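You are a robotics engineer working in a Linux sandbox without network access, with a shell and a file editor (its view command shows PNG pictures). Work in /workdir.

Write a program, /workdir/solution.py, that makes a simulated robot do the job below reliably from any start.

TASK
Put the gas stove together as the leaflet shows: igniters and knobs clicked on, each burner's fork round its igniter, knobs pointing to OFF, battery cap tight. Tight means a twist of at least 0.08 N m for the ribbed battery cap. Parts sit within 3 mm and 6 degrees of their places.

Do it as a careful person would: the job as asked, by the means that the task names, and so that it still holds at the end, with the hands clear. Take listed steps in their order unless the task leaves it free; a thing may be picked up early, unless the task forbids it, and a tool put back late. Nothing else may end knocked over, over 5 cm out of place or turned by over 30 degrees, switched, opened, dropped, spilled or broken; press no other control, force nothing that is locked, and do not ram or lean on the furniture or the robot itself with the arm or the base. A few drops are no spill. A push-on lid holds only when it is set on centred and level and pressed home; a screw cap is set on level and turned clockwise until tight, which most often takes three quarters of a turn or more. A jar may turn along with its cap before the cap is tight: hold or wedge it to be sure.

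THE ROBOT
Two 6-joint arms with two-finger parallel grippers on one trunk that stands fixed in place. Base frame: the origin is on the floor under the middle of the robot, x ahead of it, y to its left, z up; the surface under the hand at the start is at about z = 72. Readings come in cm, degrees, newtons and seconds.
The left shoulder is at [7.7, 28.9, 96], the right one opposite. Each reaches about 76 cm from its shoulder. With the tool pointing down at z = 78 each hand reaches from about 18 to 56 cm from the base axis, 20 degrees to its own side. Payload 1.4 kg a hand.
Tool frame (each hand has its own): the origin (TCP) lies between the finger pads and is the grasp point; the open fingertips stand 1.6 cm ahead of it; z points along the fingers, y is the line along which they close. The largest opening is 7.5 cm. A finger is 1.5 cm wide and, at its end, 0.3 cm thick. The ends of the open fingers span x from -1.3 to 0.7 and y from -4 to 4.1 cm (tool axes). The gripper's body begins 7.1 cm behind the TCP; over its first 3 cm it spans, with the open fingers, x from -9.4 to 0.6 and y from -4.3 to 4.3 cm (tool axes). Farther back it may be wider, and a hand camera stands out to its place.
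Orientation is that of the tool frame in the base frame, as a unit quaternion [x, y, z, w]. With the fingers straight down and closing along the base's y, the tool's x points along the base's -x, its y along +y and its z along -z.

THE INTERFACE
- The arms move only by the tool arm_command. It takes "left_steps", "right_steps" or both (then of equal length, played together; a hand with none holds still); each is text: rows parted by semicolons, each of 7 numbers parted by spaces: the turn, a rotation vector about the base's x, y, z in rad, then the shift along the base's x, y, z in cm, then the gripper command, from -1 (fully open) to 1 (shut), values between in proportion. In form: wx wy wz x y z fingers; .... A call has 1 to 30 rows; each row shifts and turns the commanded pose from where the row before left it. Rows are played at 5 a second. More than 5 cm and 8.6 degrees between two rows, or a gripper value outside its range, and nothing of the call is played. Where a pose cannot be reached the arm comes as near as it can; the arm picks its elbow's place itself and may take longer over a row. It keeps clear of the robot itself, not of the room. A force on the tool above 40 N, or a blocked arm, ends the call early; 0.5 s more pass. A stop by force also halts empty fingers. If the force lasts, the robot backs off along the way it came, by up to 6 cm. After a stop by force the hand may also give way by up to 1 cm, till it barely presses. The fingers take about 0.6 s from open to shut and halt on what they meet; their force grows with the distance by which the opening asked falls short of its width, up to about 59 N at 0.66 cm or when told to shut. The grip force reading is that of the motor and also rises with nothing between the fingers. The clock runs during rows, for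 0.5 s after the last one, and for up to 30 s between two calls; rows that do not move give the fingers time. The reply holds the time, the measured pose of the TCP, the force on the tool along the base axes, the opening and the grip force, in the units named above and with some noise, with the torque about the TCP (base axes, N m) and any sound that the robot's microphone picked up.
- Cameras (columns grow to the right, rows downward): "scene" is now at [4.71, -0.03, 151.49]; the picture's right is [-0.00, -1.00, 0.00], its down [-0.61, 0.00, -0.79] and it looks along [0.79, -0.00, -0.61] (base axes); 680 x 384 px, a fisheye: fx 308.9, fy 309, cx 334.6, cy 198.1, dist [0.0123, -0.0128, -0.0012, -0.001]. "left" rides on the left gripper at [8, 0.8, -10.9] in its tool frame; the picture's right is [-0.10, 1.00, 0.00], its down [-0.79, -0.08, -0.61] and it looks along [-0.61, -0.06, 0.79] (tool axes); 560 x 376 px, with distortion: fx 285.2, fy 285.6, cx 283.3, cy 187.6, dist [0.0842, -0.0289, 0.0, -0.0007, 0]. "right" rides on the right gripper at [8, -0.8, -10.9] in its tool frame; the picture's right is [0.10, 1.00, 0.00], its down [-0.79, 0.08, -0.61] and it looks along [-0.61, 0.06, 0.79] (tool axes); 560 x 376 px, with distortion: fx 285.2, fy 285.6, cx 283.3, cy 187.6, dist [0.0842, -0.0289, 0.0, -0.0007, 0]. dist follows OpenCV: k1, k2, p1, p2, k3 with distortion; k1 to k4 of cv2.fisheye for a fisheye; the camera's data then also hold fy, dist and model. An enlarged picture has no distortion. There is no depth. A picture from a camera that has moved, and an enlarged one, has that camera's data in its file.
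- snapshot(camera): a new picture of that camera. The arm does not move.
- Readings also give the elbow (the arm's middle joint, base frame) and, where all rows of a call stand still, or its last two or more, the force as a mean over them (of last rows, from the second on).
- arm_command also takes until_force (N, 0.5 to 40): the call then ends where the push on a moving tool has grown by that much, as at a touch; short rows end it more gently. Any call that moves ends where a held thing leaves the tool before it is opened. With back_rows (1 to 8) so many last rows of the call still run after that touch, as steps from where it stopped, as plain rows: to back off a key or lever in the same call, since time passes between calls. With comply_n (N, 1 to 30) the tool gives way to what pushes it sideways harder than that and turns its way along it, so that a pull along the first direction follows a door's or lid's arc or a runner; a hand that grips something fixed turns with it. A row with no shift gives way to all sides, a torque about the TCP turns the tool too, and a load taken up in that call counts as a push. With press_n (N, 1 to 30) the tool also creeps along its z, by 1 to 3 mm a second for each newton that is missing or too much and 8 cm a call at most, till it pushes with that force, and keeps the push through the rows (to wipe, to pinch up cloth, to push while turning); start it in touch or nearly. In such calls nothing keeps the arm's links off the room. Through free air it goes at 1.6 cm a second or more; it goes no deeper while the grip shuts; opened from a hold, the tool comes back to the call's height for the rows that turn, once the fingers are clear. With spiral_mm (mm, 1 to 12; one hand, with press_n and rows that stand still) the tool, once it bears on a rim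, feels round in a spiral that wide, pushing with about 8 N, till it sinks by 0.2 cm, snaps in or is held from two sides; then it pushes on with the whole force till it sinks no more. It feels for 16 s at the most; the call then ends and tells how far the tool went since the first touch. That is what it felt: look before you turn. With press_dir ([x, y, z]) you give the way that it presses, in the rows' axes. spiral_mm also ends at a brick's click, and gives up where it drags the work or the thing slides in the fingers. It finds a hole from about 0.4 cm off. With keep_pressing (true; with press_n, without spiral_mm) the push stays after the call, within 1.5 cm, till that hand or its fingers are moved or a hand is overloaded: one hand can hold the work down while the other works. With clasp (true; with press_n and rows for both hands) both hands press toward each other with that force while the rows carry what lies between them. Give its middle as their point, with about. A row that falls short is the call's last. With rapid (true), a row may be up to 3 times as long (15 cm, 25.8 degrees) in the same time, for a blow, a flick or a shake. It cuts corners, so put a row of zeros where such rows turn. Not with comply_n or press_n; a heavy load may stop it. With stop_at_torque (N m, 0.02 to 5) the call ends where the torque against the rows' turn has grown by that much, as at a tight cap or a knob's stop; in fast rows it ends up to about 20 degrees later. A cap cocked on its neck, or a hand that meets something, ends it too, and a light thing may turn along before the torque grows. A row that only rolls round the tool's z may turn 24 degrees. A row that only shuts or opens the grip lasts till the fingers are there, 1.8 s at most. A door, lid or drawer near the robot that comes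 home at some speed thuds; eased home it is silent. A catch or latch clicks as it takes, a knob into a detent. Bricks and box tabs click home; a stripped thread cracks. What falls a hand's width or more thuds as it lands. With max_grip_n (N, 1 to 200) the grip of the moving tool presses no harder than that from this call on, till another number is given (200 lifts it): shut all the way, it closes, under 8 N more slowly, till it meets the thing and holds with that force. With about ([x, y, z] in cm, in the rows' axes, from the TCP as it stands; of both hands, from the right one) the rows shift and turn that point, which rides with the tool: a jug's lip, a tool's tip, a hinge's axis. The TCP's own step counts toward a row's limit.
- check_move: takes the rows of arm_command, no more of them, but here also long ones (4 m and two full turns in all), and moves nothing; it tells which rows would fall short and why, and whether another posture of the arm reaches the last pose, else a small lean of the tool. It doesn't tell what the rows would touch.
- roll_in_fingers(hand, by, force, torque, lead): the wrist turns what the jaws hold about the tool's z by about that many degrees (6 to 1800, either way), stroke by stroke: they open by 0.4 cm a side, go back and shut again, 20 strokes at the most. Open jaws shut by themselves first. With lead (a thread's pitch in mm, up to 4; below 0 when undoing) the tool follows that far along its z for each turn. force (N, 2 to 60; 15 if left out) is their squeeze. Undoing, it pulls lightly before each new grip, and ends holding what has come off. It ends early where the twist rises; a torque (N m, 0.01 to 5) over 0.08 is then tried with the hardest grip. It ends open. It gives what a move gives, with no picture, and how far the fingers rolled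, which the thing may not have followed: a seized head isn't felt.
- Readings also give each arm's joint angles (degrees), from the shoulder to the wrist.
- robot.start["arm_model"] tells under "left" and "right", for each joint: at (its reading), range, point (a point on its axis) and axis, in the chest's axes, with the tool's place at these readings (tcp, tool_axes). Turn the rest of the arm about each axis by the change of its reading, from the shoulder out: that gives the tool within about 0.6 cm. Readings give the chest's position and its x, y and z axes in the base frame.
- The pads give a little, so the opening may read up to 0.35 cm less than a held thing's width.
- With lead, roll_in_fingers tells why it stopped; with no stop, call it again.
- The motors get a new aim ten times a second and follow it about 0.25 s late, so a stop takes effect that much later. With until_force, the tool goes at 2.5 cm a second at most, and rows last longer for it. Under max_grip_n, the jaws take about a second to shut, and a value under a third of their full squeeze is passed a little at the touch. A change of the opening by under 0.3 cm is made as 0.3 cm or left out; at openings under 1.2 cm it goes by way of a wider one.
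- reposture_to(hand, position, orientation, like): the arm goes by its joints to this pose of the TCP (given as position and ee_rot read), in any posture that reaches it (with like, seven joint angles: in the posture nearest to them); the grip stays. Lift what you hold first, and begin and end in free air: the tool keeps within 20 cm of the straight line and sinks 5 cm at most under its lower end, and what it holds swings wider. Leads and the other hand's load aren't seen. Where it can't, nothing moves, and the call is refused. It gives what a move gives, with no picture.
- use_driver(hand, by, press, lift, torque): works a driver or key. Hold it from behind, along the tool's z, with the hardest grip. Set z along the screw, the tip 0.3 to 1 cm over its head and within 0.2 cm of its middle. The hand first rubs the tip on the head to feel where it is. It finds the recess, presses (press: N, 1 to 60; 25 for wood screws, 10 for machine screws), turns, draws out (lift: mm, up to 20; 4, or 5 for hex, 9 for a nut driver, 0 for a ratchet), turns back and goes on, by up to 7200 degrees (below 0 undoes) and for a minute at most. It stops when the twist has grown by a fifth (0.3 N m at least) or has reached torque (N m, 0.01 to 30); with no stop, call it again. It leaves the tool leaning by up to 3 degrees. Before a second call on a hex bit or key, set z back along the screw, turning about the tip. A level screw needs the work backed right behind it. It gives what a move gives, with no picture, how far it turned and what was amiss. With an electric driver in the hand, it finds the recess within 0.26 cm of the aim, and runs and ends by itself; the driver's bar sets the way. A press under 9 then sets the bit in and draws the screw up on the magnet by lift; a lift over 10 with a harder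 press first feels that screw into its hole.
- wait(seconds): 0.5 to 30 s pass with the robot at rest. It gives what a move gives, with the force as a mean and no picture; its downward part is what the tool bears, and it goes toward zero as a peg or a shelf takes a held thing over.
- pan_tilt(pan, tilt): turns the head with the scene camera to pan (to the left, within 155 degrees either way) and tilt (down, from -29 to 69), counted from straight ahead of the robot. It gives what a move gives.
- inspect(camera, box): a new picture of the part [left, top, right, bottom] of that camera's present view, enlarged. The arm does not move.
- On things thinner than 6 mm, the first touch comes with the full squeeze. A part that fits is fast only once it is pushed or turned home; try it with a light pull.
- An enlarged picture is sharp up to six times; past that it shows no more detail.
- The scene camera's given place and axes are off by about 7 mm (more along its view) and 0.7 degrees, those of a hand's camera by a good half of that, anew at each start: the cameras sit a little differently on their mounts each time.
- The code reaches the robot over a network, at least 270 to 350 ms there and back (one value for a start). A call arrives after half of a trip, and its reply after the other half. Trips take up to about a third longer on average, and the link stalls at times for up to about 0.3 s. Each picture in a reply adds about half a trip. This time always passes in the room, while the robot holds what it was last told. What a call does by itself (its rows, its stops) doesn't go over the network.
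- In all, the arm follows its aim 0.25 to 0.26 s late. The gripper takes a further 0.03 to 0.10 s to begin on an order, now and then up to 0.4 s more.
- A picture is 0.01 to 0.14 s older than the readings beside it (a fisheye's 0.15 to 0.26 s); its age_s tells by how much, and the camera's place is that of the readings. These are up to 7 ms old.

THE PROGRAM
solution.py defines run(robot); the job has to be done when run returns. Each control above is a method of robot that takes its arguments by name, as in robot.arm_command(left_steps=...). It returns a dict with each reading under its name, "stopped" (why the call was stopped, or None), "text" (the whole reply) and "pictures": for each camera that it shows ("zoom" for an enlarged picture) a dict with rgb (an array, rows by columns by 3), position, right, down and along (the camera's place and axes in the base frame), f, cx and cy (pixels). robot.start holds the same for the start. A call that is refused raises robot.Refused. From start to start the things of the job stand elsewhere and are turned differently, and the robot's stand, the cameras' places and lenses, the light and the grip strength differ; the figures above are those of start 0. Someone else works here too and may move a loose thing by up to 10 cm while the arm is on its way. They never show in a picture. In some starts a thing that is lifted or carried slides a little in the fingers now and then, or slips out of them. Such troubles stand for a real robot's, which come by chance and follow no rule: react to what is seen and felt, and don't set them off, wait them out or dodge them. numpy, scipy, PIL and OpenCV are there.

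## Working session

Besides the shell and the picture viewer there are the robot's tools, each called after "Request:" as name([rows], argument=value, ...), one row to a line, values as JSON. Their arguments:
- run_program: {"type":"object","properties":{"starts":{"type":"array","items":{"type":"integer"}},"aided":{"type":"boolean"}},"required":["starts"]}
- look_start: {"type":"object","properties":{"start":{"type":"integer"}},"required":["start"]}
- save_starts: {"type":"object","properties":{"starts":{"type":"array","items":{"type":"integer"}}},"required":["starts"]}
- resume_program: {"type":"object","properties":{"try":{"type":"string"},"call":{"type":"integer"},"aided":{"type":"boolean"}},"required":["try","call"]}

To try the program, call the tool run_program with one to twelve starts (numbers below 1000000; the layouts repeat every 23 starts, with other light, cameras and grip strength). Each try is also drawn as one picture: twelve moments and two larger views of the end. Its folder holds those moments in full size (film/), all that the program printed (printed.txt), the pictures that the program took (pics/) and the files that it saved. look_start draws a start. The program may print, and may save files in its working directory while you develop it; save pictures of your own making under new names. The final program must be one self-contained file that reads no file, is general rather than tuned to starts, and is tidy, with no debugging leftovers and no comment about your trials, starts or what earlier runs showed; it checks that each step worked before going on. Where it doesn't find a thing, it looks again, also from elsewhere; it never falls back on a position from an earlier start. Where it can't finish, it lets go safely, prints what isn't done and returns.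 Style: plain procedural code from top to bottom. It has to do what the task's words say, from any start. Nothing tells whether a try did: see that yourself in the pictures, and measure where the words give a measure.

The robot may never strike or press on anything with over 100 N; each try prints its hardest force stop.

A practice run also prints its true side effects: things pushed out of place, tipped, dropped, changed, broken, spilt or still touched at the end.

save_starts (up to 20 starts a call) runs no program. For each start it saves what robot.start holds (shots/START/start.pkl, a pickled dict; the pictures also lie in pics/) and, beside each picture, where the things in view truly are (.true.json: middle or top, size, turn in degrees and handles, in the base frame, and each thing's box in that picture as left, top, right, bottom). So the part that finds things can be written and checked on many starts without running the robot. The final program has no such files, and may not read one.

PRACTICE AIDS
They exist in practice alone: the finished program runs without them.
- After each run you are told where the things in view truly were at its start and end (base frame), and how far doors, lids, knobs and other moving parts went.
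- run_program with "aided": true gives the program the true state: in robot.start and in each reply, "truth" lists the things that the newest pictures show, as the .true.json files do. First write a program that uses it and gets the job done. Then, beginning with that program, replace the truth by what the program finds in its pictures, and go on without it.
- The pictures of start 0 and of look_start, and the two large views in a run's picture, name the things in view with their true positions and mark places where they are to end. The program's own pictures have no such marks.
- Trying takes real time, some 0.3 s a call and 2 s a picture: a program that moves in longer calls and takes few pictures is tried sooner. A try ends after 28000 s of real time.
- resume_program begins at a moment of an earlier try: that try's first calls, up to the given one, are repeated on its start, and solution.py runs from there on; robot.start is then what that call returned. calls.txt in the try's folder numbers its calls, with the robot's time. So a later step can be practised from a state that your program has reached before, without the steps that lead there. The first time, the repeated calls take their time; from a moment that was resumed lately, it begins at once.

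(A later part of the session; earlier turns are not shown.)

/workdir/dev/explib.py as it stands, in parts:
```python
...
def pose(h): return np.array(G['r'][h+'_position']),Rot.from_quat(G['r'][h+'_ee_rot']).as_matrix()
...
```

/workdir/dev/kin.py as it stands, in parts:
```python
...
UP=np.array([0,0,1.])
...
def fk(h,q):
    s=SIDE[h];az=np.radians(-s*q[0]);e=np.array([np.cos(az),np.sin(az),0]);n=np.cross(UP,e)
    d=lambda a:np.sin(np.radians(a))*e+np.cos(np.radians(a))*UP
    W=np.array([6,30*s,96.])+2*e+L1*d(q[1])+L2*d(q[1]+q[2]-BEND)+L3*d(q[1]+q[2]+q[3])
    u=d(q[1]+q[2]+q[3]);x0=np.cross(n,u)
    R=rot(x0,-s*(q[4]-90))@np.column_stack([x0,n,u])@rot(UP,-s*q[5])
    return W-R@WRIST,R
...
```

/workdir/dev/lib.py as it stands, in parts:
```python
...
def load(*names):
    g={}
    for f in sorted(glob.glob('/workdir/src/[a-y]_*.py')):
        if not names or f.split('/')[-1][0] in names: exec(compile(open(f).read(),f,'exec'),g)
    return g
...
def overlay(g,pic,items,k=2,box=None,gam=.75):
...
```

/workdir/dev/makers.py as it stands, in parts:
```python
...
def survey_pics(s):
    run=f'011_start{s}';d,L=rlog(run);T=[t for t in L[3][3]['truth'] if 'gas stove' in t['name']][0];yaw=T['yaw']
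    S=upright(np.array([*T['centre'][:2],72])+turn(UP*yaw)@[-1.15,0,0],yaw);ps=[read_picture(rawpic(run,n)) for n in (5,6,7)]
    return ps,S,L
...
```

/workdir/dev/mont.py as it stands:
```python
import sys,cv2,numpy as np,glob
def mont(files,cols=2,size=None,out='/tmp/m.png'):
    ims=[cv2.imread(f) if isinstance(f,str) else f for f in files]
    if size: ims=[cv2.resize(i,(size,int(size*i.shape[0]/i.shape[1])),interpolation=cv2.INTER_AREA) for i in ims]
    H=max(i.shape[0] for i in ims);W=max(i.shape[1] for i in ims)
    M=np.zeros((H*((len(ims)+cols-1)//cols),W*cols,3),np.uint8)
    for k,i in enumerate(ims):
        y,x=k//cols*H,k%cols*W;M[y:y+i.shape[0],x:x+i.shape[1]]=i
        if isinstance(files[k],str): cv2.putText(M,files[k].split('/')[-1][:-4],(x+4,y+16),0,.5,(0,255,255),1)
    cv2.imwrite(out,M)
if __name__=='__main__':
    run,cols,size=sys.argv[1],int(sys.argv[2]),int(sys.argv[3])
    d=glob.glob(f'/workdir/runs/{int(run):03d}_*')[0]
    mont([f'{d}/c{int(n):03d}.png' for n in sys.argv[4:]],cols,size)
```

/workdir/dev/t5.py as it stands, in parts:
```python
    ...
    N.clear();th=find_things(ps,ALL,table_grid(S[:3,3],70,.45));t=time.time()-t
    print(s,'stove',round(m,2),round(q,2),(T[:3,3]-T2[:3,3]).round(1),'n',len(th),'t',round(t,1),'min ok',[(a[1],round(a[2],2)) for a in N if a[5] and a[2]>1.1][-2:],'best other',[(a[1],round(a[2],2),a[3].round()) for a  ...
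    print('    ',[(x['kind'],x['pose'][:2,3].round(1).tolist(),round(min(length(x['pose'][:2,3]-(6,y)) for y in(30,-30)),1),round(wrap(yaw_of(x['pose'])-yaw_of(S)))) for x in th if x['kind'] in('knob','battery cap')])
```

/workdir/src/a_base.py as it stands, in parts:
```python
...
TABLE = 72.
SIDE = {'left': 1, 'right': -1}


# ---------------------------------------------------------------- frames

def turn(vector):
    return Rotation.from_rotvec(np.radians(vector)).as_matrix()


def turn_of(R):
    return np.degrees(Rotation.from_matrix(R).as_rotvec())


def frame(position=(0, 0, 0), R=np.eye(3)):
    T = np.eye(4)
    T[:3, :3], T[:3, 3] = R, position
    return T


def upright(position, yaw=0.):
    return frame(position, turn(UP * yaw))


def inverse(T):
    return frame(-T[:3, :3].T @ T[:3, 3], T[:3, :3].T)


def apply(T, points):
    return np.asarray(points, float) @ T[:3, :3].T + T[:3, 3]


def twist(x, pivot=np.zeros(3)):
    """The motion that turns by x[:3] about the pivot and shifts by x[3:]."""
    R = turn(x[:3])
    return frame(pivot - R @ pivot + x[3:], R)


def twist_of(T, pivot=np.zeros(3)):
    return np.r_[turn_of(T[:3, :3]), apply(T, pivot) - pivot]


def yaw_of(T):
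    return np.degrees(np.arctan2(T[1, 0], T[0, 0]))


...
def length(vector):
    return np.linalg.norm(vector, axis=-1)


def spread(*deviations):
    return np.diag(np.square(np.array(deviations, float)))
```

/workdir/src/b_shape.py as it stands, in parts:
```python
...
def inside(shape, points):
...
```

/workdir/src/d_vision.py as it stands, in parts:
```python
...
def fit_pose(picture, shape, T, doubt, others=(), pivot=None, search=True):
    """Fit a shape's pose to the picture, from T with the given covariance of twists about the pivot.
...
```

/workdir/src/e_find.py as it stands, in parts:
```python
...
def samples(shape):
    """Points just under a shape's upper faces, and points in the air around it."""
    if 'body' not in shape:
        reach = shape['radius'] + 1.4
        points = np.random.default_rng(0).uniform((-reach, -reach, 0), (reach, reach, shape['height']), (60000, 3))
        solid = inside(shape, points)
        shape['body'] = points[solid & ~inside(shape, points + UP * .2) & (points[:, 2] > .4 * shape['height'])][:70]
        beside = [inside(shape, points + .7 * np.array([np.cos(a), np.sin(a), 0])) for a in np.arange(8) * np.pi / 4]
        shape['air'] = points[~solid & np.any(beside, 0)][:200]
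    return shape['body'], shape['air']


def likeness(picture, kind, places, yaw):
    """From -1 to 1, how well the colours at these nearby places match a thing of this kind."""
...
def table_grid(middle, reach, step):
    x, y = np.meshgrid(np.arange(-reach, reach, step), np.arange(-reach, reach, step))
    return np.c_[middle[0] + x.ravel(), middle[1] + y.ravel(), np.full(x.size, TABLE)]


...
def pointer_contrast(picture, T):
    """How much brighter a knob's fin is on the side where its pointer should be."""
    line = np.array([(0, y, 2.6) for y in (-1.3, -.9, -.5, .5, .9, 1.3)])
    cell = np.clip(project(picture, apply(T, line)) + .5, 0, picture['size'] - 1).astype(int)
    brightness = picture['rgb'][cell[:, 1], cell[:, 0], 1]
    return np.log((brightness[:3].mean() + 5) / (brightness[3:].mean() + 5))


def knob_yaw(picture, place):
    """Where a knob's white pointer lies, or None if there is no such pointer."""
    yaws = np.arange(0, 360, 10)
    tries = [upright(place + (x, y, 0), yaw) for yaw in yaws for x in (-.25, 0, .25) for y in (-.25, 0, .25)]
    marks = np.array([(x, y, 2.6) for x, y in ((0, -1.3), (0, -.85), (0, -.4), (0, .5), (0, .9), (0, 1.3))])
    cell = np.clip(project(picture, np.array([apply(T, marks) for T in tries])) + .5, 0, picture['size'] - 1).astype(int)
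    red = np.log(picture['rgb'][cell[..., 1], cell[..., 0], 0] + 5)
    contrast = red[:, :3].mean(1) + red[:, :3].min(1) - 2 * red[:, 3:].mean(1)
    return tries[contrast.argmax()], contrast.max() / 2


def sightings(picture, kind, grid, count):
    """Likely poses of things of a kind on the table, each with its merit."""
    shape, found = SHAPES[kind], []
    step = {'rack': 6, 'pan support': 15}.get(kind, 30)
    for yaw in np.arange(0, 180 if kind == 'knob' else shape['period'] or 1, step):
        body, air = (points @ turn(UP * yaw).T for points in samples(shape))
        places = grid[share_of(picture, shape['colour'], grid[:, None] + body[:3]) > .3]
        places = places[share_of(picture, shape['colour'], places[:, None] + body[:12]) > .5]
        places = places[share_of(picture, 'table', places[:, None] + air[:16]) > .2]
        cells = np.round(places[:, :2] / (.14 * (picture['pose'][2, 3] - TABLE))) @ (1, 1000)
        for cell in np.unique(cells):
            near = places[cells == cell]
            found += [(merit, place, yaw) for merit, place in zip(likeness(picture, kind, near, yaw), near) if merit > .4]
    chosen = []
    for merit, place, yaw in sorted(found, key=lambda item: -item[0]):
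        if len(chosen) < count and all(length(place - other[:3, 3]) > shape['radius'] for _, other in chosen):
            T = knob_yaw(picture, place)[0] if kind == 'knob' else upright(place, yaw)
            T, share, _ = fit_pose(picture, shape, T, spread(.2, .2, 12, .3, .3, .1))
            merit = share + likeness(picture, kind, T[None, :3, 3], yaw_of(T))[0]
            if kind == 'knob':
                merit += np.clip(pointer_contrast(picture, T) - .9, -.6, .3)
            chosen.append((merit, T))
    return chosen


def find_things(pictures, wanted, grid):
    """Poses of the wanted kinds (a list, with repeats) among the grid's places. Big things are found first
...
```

View /tmp/m.png

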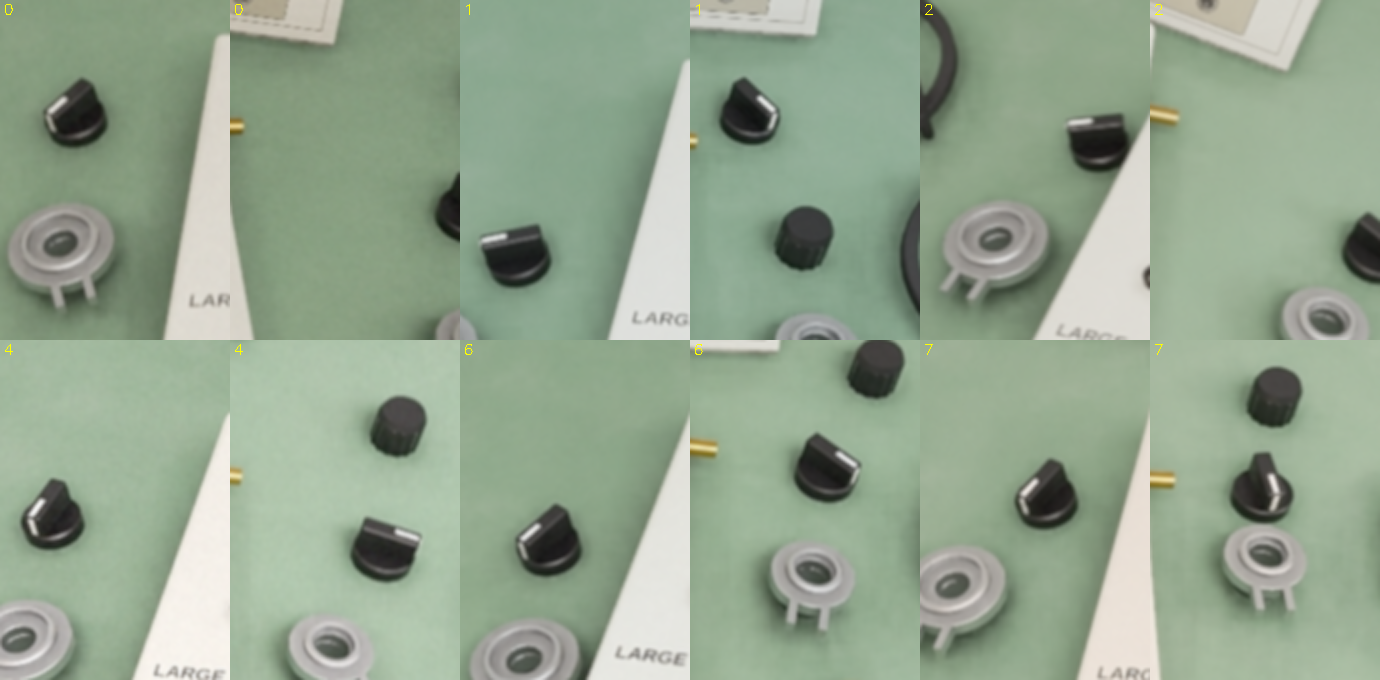

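```bash
cd /workdir; python - <<'E'
s=open('src/e_find.py').read()
a=s.index('def knob_yaw');b=s.index('def sightings')
s=s[:a]+'''def refine(picture, kind, place, yaw):
    """The merit and the pose of a thing that stands on the table near a place."""
    results = []
    for extra in range(0, 360, 60 if kind == 'knob' else 360):
        T, share, _ = fit_pose(picture, SHAPES[kind], upright(place, yaw + extra), spread(.2, .2, 14, .3, .3, .1))
        merit = share + likeness(picture, kind, T[None, :3, 3], yaw_of(T))[0]
        results.append((merit + (np.clip(pointer_contrast(picture, T) - .7, -.6, .3) if kind == 'knob' else 0), T))
        if kind == 'knob': note('   knob', share, merit - share, pointer_contrast(picture, T), T[:3, 3], yaw_of(T), level=3)  # dev
    return max(results, key=lambda result: result[0])


'''+s[b:]
a=s.index("            T = knob_yaw");b=s.index("    return chosen")
s=s[:a]+"            chosen.append(refine(picture, kind, place, yaw))\n"+s[b:]
open('src/e_find.py','w').write(s)
E
cd dev; cat > t7.py <<'E'
from lib import *
import makers
g=load('a','b','c','d','e');globals().update({k:v for k,v in g.items() if not k.startswith('__')})
N=[]
g['note']=lambda *a,level=0:N.append(a)
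for s in map(int,sys.argv[1:]):
    ps,S,L=makers.survey_pics(s);T2,q,_=fit_pose(ps[1],SHAPES['stove'],S,spread(.8,.8,3,1.2,1.2,1))
    S=upright([*T2[:2,3],72],yaw_of(T2));E=S@inverse(T2)
    for p in ps:p['pose']=E@p['pose']
    N.clear();t=time.time();th=find_things([ps[0],ps[2]],['knob','knob','battery cap','pan support','pan support'],table_grid(S[:3,3],70,.45));t=time.time()-t
    print(s,round(t,1),[(a[1][:4],round(float(a[2]),2),a[3][:2].round().tolist(),round(a[4]),a[5]) for a in N if a[0]=='sighting' and a[2]>.8 and a[1]!='pan support'])
    print('    ',[np.round(a[1:4],2).tolist() for a in N if a[0]!='sighting' and a[1]>.75])
E
python t7.py 1 4 6 7
```

```text
1 8.0 [('batt', 1.92, [65.0, -24.0], 0, True), ('batt', 1.92, [65.0, -24.0], 5, False), ('batt', 1.91, [65.0, -25.0], 5, False), ('knob', 1.82, [65.0, 33.0], -164, True), ('knob', 1.64, [65.0, 33.0], -149, False), ('knob', 1.6, [64.0, 33.0], -179, False), ('knob', 1.57, [65.0, 33.0], -146, False), ('knob', 1.47, [74.0, -22.0], -16, True), ('knob', 1.42, [65.0, -24.0], 90, False), ('knob', 1.3, [66.0, -24.0], 23, False), ('knob', 1.21, [64.0, -23.0], 94, False), ('batt', 0.92, [64.0, 33.0], 3, False)]
     [[0.81, 0.54, -0.9], [0.83, 0.68, 1.69], [0.82, 0.56, 0.59], [0.88, 0.64, 0.74], [0.82, 0.61, -0.2], [0.82, 0.66, 0.86], [0.81, 0.64, 0.46]]
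4 8.2 [('batt', 1.9, [76.0, -26.0], 1, True), ('batt', 1.9, [76.0, -26.0], 1, False), ('batt', 1.9, [76.0, -26.0], 1, False), ('knob', 1.79, [66.0, -24.0], 0, True), ('knob', 1.55, [70.0, 37.0], -129, True), ('knob', 1.49, [77.0, -26.0], 100, False), ('knob', 1.44, [70.0, 37.0], -155, False), ('knob', 1.43, [70.0, 37.0], -119, False), ('knob', 1.4, [70.0, 37.0], -154, False), ('knob', 1.07, [63.0, -24.0], -118, False), ('batt', 1.06, [70.0, 37.0], 9, False), ('batt', 1.04, [70.0, 37.0], -6, False), ('batt', 1.02, [70.0, 37.0], 5, False)]
     [[0.79, 0.54, -1.42]]
6 8.2 [('batt', 1.93, [77.0, -29.0], -2, True), ('batt', 1.92, [77.0, -29.0], -11, False), ('batt', 1.92, [77.0, -29.0], -4, False), ('knob', 1.91, [69.0, -25.0], -47, True), ('knob', 1.9, [69.0, -25.0], -48, False), ('knob', 1.82, [68.0, -25.0], -24, False), ('knob', 1.68, [68.0, 32.0], -143, True), ('knob', 1.68, [67.0, 32.0], -149, False), ('knob', 1.64, [67.0, 32.0], -151, False), ('knob', 1.61, [67.0, 32.0], -158, False), ('batt', 1.14, [67.0, 32.0], 4, False), ('batt', 1.01, [67.0, 32.0], -1, False), ('batt', 0.88, [38.0, 34.0], -4, False)]
     [[0.77, 0.57, -0.87], [0.9, 0.71, 1.59], [0.86, 0.74, 1.36]]
7 8.2 [('batt', 1.93, [74.0, -28.0], -1, True), ('batt', 1.9, [74.0, -28.0], -6, False), ('batt', 1.9, [74.0, -28.0], -4, False), ('knob', 1.83, [68.0, 29.0], -119, True), ('knob', 1.81, [68.0, 29.0], -118, False), ('knob', 1.59, [68.0, 29.0], -142, False), ('knob', 1.51, [68.0, 29.0], -147, False), ('knob', 1.38, [74.0, -28.0], 46, False), ('batt', 1.01, [68.0, 29.0], 0, False), ('batt', 0.96, [68.0, 29.0], -6, False)]
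     [[0.86, 0.67, 1.66], [0.87, 0.64, 1.67]]
```

```bash
cd /workdir/dev; cat > t7b.py <<'E'
from lib import *
import makers
g=load('a','b','c','d','e');globals().update({k:v for k,v in g.items() if not k.startswith('__')})
ims=[]
for s,k,pl,y in ((1,0,(65,33),-170),(1,2,(74,-22),-40),(4,0,(70,37),-125),(4,2,(66,-24),-15),(6,2,(69,-25),-40),(7,2,(66.7,-26),-80)):
    ps,S,L=makers.survey_pics(s);T2,q,_=fit_pose(ps[1],SHAPES['stove'],S,spread(.8,.8,3,1.2,1.2,1))
    S=upright([*T2[:2,3],72],yaw_of(T2));E=S@inverse(T2)
    for p in ps:p['pose']=E@p['pose']
    T=upright((*pl,72),y)
    for i in range(2):
        T,sh,_=fit_pose(ps[k],SHAPES['knob'],T,spread(.2,.2,14,.3,.3,.1));print(s,round(sh,2),T[:3,3].round(2),round(yaw_of(T)),round(pointer_contrast(ps[k],T),2),likeness(ps[k],'knob',T[None,:3,3],yaw_of(T)).round(2))
    ims.append(overlay(g,ps[k],[(SHAPES['knob'],T)],box=330))
mont(ims,3)
E
python t7b.py
```

```text
1 0.91 [64.9  33.13 72.  ] -162 1.68 [0.68]
1 0.9 [64.9  33.13 72.  ] -162 1.68 [0.68]
1 0.79 [ 75.05 -22.57  72.1 ] -53 1.71 [0.65]
1 0.78 [ 75.09 -22.58  72.09] -53 1.71 [0.64]
4 0.92 [70.82 37.66 72.1 ] -106 1.59 [0.65]
4 0.92 [70.84 37.67 72.09] -106 1.55 [0.65]
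4 0.93 [ 66.71 -24.22  72.08] -19 1.51 [0.64]
4 0.94 [ 66.71 -24.22  72.08] -19 1.51 [0.65]
6 0.89 [ 68.83 -24.99  71.97] -43 1.64 [0.67]
6 0.88 [ 68.84 -25.    71.96] -44 1.64 [0.65]
7 0.98 [ 66.85 -26.09  72.01] -81 1.61 [0.57]
7 0.98 [ 66.86 -26.09  72.  ] -81 1.61 [0.57]
```

View /tmp/m.png

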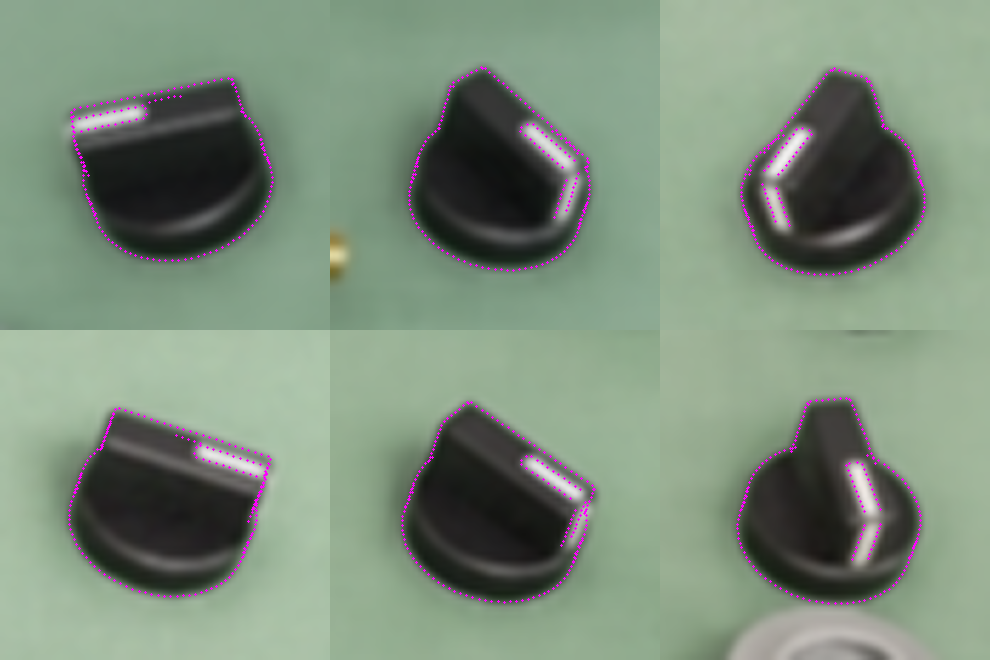

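```bash
cd /workdir; python - <<'E'
s=open('src/e_find.py').read()
s=s.replace('''        shape['body'] = points[solid & ~inside(shape, points + UP * .2) & (points[:, 2] > .4 * shape['height'])][:70]
''','''        upper = ~inside(shape, points + UP * .2) & (points[:, 2] > .4 * shape['height'])
        shape['body'] = points[solid & (upper | (shape['colour'] == 'black'))][:70]
''').replace('"""Points just under a shape\'s upper faces, and points in the air around it."""','"""Points that show a shape\'s colour from above, and points in the air around it."""')
s=s.replace("length(place - other[:3, 3]) > shape['radius'] for","length(place - other[:3, 3]) > shape['radius'] + 1.5 for")
s=s.replace("for extra in range(0, 360, 60 if kind == 'knob' else 360):","for extra in range(0, 360, 180 if kind == 'knob' else 360):").replace("spread(.2, .2, 14, .3, .3, .1))","spread(.2, .2, 15, .4, .4, .1))")
s=s.replace("        if kind == 'knob': note('   knob', share, merit - share, pointer_contrast(picture, T), T[:3, 3], yaw_of(T), level=3)  # dev\n","")
s=s.replace("np.clip(pointer_contrast(picture, T) - .7, -.6, .3)","np.clip(pointer_contrast(picture, T) - 1.2, -1, .1)")
open('src/e_find.py','w').write(s)
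E
cd dev; sed -i "s/'min ok',\[(a\[1\],round(a\[2\],2))/'min ok',[(a[1][:9],round(float(a[2]),2))/; s/'best other',.*\]\[:3\])/'other',sorted([(round(float(a[2]),2),a[1],a[3][:2].round().tolist()) for a in N if all(length(a[3]-x['pose'][:3,3])>2.5 or x['kind']!=a[1] for x in th)])[-2:],'lowest',sorted((round(float(a[2]),2),a[1]) for a in N if a[5] and a[2]>1.1)[:3])/; s/'min ok',.*\]\[-2:\],'other'/'other'/; s/round(min(length(x\['pose'\]\[:2,3\]-(6,y)) for y in(30,-30)),1)/round(float(min(length(x['pose'][:2,3]-(6,y)) for y in(30,-30))),1)/" t5.py; (python t5.py 0 1 2 3 4 > /tmp/a.txt & python t5.py 5 6 7 8 10 > /tmp/b.txt; wait); cat /tmp/a.txt /tmp/b.txt
```

```text
0 stove 1.0 0.99 [ 1.6  0.4 -0.9] n 16 t 26.2 other [(1.27, 'small burner head', [39.0, -14.0]), (1.35, 'large burner cap', [37.0, -22.0])] lowest [(1.35, 'rack'), (1.5, 'large burner head'), (1.55, 'small burner head')]
     [('battery cap', [77.7, -31.9], 71.7, 85), ('knob', [70.0, 36.5], 64.4, -35), ('knob', [68.3, -29.0], 62.3, 17)]
1 stove 1.0 1.0 [-0.1  0.2  0.6] n 16 t 26.1 other [(1.25, 'battery cap', [75.0, -22.0]), (1.26, 'small burner head', [37.0, -17.0])] lowest [(1.28, 'rack'), (1.5, 'small burner head'), (1.55, 'large burner head')]
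     [('battery cap', [65.3, -24.6], 59.5, 97), ('knob', [64.9, 33.1], 58.9, -70), ('knob', [75.2, -22.7], 69.5, 38)]
2 stove 1.0 1.0 [-0.6  0.7  0.1] n 16 t 24.1 other [(1.21, 'small burner head', [31.0, 41.0]), (1.23, 'bezel', [57.0, -11.0])] lowest [(1.18, 'pan support'), (1.38, 'rack'), (1.48, 'small burner head')]
     [('battery cap', [77.1, -18.2], 72.1, 83), ('knob', [65.6, 47.1], 62.0, -66), ('knob', [63.3, -13.3], 59.7, 55)]
3 stove 1.0 1.0 [ 0.2  0.4 -0.4] n 16 t 22.7 other [(1.25, 'small burner cap', [78.0, -35.0]), (1.28, 'large burner cap', [34.0, -22.0])] lowest [(1.23, 'pan support'), (1.45, 'rack'), (1.63, 'drip ring')]
     [('battery cap', [77.2, -34.8], 71.3, 87), ('knob', [71.8, 37.1], 66.2, -28), ('knob', [68.8, -23.8], 63.1, 55)]
4 stove 1.0 0.99 [-0.5  0.7  0.2] n 16 t 25.4 other [(1.25, 'small burner head', [42.0, 23.0]), (1.27, 'small burner cap', [77.0, -26.0])] lowest [(1.36, 'rack'), (1.59, 'small burner head'), (1.6, 'drip ring')]
     [('knob', [66.8, -24.2], 61.0, 66), ('battery cap', [76.5, -26.0], 70.6, 87), ('knob', [70.9, 37.7], 65.4, -15)]
5 stove 1.0 0.99 [ 2.   0.5 -0.2] n 16 t 27.4 other [(1.23, 'small burner head', [34.0, 20.0]), (1.3, 'small burner head', [34.0, -8.0])] lowest [(1.1, 'pan support'), (1.18, 'rack'), (1.47, 'large burner head')]
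     [('knob', [69.9, -23.7], 64.2, 71), ('battery cap', [75.9, -35.9], 70.1, 87), ('knob', [74.7, 28.4], 68.7, -42)]
6 stove 0.97 0.99 [ 1.1  0.7 -1. ] n 16 t 25.2 other [(1.21, 'bezel', [61.0, -23.0]), (1.27, 'small burner head', [38.0, -19.0])] lowest [(1.34, 'rack'), (1.4, 'small burner head'), (1.59, 'large burner head')]
     [('battery cap', [77.0, -28.9], 71.1, 95), ('knob', [68.8, -25.0], 63.0, 51), ('knob', [68.2, 32.7], 62.3, -28)]
7 stove 1.0 1.0 [ 0.6  0.6 -0.3] n 15 t 25.3 other [(1.21, 'small burner head', [35.0, 26.0]), (1.23, 'small burner cap', [75.0, -27.0])] lowest [(1.45, 'rack'), (1.55, 'small burner head'), (1.57, 'large burner head')]
     [('battery cap', [74.2, -27.8], 68.2, 81), ('knob', [68.7, 29.4], 62.7, -27)]
8 stove 1.0 1.0 [ 2.3  0.3 -1.6] n 16 t 23.0 other [(1.26, 'small burner head', [36.0, 25.0]), (1.3, 'small burner cap', [78.0, -32.0])] lowest [(1.47, 'rack'), (1.51, 'knob'), (1.55, 'small burner head')]
     [('knob', [65.8, -20.7], 60.5, 59), ('battery cap', [77.1, -32.4], 71.1, 86), ('knob', [71.1, 36.5], 65.4, -51)]
10 stove 0.89 0.99 [ 1.7  0.7 -1.8] n 9 t 23.4 other [(1.4, 'small burner head', [21.0, 58.0]), (1.41, 'small burner head', [21.0, 58.0])] lowest [(1.34, 'pan support'), (1.44, 'large burner head'), (1.47, 'small burner cap')]
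     [('battery cap', [62.5, 2.9], 62.6, 94), ('knob', [57.2, 64.8], 61.9, -8)]
```

```bash
cd /workdir; cat > src/f_arm.py <<'E'
# ---------------------------------------------------------------- arms

UPPER_ARM, FOREARM, WRIST_LINK, ELBOW_BEND = 26.4, 25.225, 7.4, 13.77
WRIST = np.array([-4.4, 0, -16.63])
LOWEST, HIGHEST = np.array([-148, -88, 16, -88, 2, -118]), np.array([173, 118, 175, 88, 178, 118])
PARKED = np.array([-85., 0, 97, 82, 90, 0])
# Per joint: stiffness in N cm a radian, how far it trails a moving command, and how it answers a short pulse.
STIFFNESS = 100 * np.array([80, 80, 80, 13, 13, 13])
LAG = np.array([.5, 1.45, .8, 1.1, .8, .78])
PULSE_START = np.array([[1.2, 2.7, 2, 1.1, 1.35, 1.1], [1.2, 3.7, 2.2, 1.1, 1.35, 1.1]])
PULSE_GAIN = np.array([.35, .85, .7, .4, .4, .4])


def forward(side, q):
    """The tool's pose at these joint angles."""
    heading = turn(UP * -side * q[0])
    pitches = np.radians([q[1], q[1] + q[2] - ELBOW_BEND, q[1] + q[2] + q[3]])
    links = np.array([UPPER_ARM, FOREARM, WRIST_LINK])
    wrist = (6, 30 * side, 96) + heading @ (2 + links @ np.sin(pitches), 0, links @ np.cos(pitches))
    R = heading @ Rotation.from_euler('YXZ', [q[1] + q[2] + q[3], side * (90 - q[4]), -side * q[5]], True).as_matrix()
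    return frame(wrist - R @ WRIST, R)


def backward(side, T):
    """The joint angles for a pose of the tool, and the length of arm left to spare."""
    wrist = apply(T, WRIST) - (6, 30 * side, 96)
    heading = np.degrees(np.arctan2(wrist[1], wrist[0]))
    pitch, swing, roll = Rotation.from_matrix(turn(UP * -heading) @ T[:3, :3]).as_euler('YXZ', True)
    out = length(wrist[:2]) - 2 - WRIST_LINK * np.sin(np.radians(pitch))
    up = wrist[2] - WRIST_LINK * np.cos(np.radians(pitch))
    bend = np.arccos(np.clip((out ** 2 + up ** 2 - UPPER_ARM ** 2 - FOREARM ** 2) / (2 * UPPER_ARM * FOREARM), -1, 1))
    shoulder = np.degrees(np.arctan2(out, up) - np.arctan2(FOREARM * np.sin(bend), UPPER_ARM + FOREARM * np.cos(bend)))
    elbow = np.degrees(bend) + ELBOW_BEND
    q = np.array([-side * heading, shoulder, elbow, pitch % 360 - shoulder - elbow, 90 - side * swing, -side * roll])
    return q, UPPER_ARM + FOREARM - np.hypot(out, up)


def tool_pose(arm, q=None, errors=None):
    """Where the tool truly is at these readings, by the arm's calibrated errors."""
    q, errors = arm['q'] if q is None else q, arm['errors'] if errors is None else errors
    sag = errors[18:] * (np.sin(np.radians([q[1], q[1] + q[2], q[1] + q[2] + q[3]])) - (.8, .8, .4))
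    T = forward(arm['side'], q + errors[6:12] + np.r_[0, sag, 0, 0])
    return twist(errors[:6], np.array([55., 0, TABLE])) @ T @ twist(errors[12:18])


def angles_for(arm, T):
    """The readings at which the tool truly has this pose, and the length of arm left to spare."""
    read = T
    for _ in range(3):
        q, spare = backward(arm['side'], read)
        read = forward(arm['side'], q) @ inverse(tool_pose(arm, q)) @ T
    return backward(arm['side'], read)


def can_reach(arm, T, margin=.6):
    q, spare = angles_for(arm, T)
    return spare > margin and (q > LOWEST + 4).all() and (q < HIGHEST - 4).all()


def jacobian(arm, q, point):
    """Turn and shift of a point of the tool for a degree of each joint."""
    T = forward(arm['side'], q)
    return np.array([twist_of(forward(arm['side'], q + dq) @ inverse(T), apply(T, point)) for dq in .01 * np.eye(6)]).T * 100


def yielding(arm, q, force, point):
    """How far the commands must lie beyond the joints for this point of the tool to exert a force."""
    return np.degrees(np.degrees(jacobian(arm, q, point)[3:].T @ force) / STIFFNESS)


def take_readings(arm, reply):
    name = arm['name']
    T = frame(reply[name + '_position'], Rotation.from_quat(reply[name + '_ee_rot']).as_matrix())
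    arm.update(read=T, q=backward(arm['side'], T)[0], width=reply[name + '_width'], text=reply['text'],
               force=np.array(reply[name + '_wrist_force']), torque=np.array(reply[name + '_wrist_torque']))


def renew_aim(arm, rise):
    """Rise clear and give the arm a command that is known exactly, as it is not after a stop."""
    robot, name = arm['robot'], arm['name']
    take_readings(arm, robot.arm_command(**{name + '_steps': ';'.join([f"0 0 0 0 0 {rise / 3} {arm['grip']}"] * 3)}))
    T = arm['read']
    take_readings(arm, robot.reposture_to(hand=name, position=list(T[:3, 3]),
                                          orientation=list(Rotation.from_matrix(T[:3, :3]).as_quat())))
    arm.update(aim=T, aim_q=backward(arm['side'], T)[0])


def play(arm, commands, **options):
    """Command these joint angles, a row each, with rows in between where a step is too long."""
    rows = []
    for goal in commands:
        start, goal = arm['aim_q'], np.clip(goal, LOWEST, HIGHEST)
        for count in range(1, 99):
            poses = [arm['aim']] + [forward(arm['side'], q) for q in np.linspace(start, goal, count + 1)[1:]]
            steps = np.array([twist_of(b @ inverse(a), a[:3, 3]) for a, b in zip(poses, poses[1:])])
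            if length(steps[:, :3]).max() < 8.4 and length(steps[:, 3:]).max() < 4.8:
                break
        rows += [' '.join(f'{value:.6f}' for value in (*np.radians(step[:3]), *step[3:], arm['grip'])) for step in steps]
        arm.update(aim=poses[-1], aim_q=goal)
    for first in range(0, len(rows), 30):
        reply = arm['robot'].arm_command(**{arm['name'] + '_steps': ';'.join(rows[first:first + 30])}, **options)
        take_readings(arm, reply)
        if reply['stopped']:
            note('STOP', reply['stopped'])  # dev
            renew_aim(arm, 3)
            raise Setback(reply['stopped'])


def load_offset(arm, q):
    held = arm['held']
    return yielding(arm, q, UP * held['weight'], held['in_hand'][:3, 3]) if held else np.zeros(6)


def lead(change):
    """What a command must add to a change of the joints to make up for their friction."""
    return LAG * np.clip(change / .3, -1, 1)


def glide(arm, waypoints, speed=4., force=np.zeros(3), point=np.zeros(3)):
    """Move through these joint angles at about `speed` cm a row, against a force that grows on the way."""
    path = [arm['q']]
    for goal in waypoints:
        a, b = forward(arm['side'], path[-1]), forward(arm['side'], goal)
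        way = max(length(b[:3, 3] - a[:3, 3]), np.abs(goal - path[-1]).max() * .6)
        path += list(np.linspace(path[-1], goal, int(way / speed) + 2)[1:])
    leads = [lead(path[min(k + 3, len(path) - 1)] - path[max(k - 3, 0)]) for k in range(1, len(path))]
    push = yielding(arm, path[-1], force, point)
    play(arm, [q + leads[k] + load_offset(arm, q) + push * (k + 1) / len(leads) for k, q in enumerate(path[1:])])


def straight(arm, T):
    """Joint angles along the straight line from where the tool is to a pose."""
    here = tool_pose(arm)
    change = twist_of(T @ inverse(here), here[:3, 3])
    count = int(max(length(change[3:]) / 3, length(change[:3]) / 10)) + 1
    return [angles_for(arm, twist(change * (k + 1) / count, here[:3, 3]) @ here)[0] for k in range(count)]


def raised(T, rise):
    return frame(UP * rise) @ T


def travel(arm, T):
    """Go to a pose: straight up, across at a height that clears everything, and straight down."""
    here = tool_pose(arm)
    level = TABLE + TOP + 8.5 + (max(arm['held']['depth'], 1.6) if arm['held'] else 1.6)
    if length(T[:2, 3] - here[:2, 3]) < 2.5 and length(turn_of(T[:3, :3] @ here[:3, :3].T)) < 12:
        return glide(arm, straight(arm, T))
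    way = straight(arm, raised(here, level - here[2, 3])) if here[2, 3] < level - 1 else []
    way += [angles_for(arm, raised(T, rise))[0] for rise in np.arange(0, max(level - T[2, 3], 0) + 3, 3)[::-1]]
    glide(arm, way)


def park(arm):
    if np.abs(arm['q'] - PARKED).max() > 10:
        here = tool_pose(arm)
        way = straight(arm, raised(here, TABLE + 20 - here[2, 3])) if here[2, 3] < TABLE + 19 else []
        glide(arm, way + [np.r_[(2 * arm['q'][0] + PARKED[0]) / 3, PARKED[1:]], PARKED])


def pulse(arm, change):
    """Shift joints by less than their friction allows a steady command to: by one short push each."""
    q, moving = arm['q'], change != 0
    sense = (change < 0).astype(int), np.arange(6)
    rest = q + load_offset(arm, q)
    play(arm, [rest, rest + np.sign(change) * (arm['pulse'][sense] + np.abs(change) / PULSE_GAIN), rest])
    short = (change - (arm['q'] - q)) * np.sign(change)
    stuck = moving & (np.abs(arm['q'] - q) < .06)
    arm['pulse'][sense] += np.clip(.6 * short / PULSE_GAIN + .15 * stuck, -.6, .6)
    note('pulse', change, arm['q'] - q, level=3)  # dev


def settle(arm, T, point, sideways, upward=.15, turning=99.):
    """Bring a point of the tool to where the pose T has it, within the given limits, by pulses of the shoulder and the
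    wrist. What is left of the height counts as made good by the shoulder alone. Gives the sideways miss."""
    for _ in range(9):
        here, J = tool_pose(arm), jacobian(arm, arm['q'], point)
        miss = twist_of(T @ inverse(here), apply(here, point))
        joints, rows = ([1, 3, 4, 5], [2, 3, 4, 5]) if abs(miss[2]) > turning else ([1, 3, 4], [3, 4, 5])
        change = np.zeros(6)
        change[joints] = np.linalg.solve(J[np.ix_(rows, joints)], miss[rows])
        off = length((miss - J[:, 1] * miss[5] / J[5, 1])[3:5])
        if off < sideways and abs(miss[5]) < upward and abs(miss[2]) < turning:
            break
        effect = np.abs(change) * length(J[3:].T)
        change[3:5] *= (effect[3:5] > .55 * sideways) | (len(joints) > 3)
        change[1] *= effect[1] > .7 * upward
        pulse(arm, np.clip(change, -1.5, 1.5))
    note('settled', _, 'off', off, 'dz', miss[5], 'turn', miss[:3], level=2)  # dev
    return off


def set_opening(arm, opening):
    arm['grip'] = round(float(np.clip(1 - opening / 3.75, -1, 1)), 4)


def open_to(arm, opening):
    """Open the fingers, with the arm left at rest where it is."""
    arm['held'] = None
    play(arm, [arm['q']])
    set_opening(arm, opening)
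    play(arm, [arm['aim_q']] * 2)


def squeeze(arm, force):
    arm['grip'] = 1
    play(arm, [arm['aim_q']], max_grip_n=force)
    play(arm, [arm['aim_q']] * 2)


E
python - <<'E'
s=open('/workdir/src/a_base.py').read()
if 'Setback' not in s:
    s=s.replace("SIDE = {'left': 1, 'right': -1}\n","SIDE = {'left': 1, 'right': -1}\n\n\nclass Setback(Exception):\n    \"\"\"A step did not go as it should.\"\"\"\n")
    open('/workdir/src/a_base.py','w').write(s)
E
cd dev; python - <<'E'
from lib import *
import kin
g=load('a','f');globals().update({k:v for k,v in g.items() if not k.startswith('__')})
rg=np.random.default_rng(0)
for h,s in SIDE.items():
    for i in range(3):
        q=np.array([20,50,60,30,90,0])+rg.uniform(-30,30,6);p,R=kin.fk(h,q);T=forward(s,q)
        print(np.abs(T-frame(p,R)).max().round(6),np.abs(backward(s,T)[0]-q).max().round(6))
E
sed -n 1,60p stove_ba.py | cut -c1-220 | grep -n -i "sag\|prior\|sig" | head
```

```text
0.0 0.0
0.0 0.0
0.0 0.0
0.0 0.0
0.0 0.0
0.0 0.0
```

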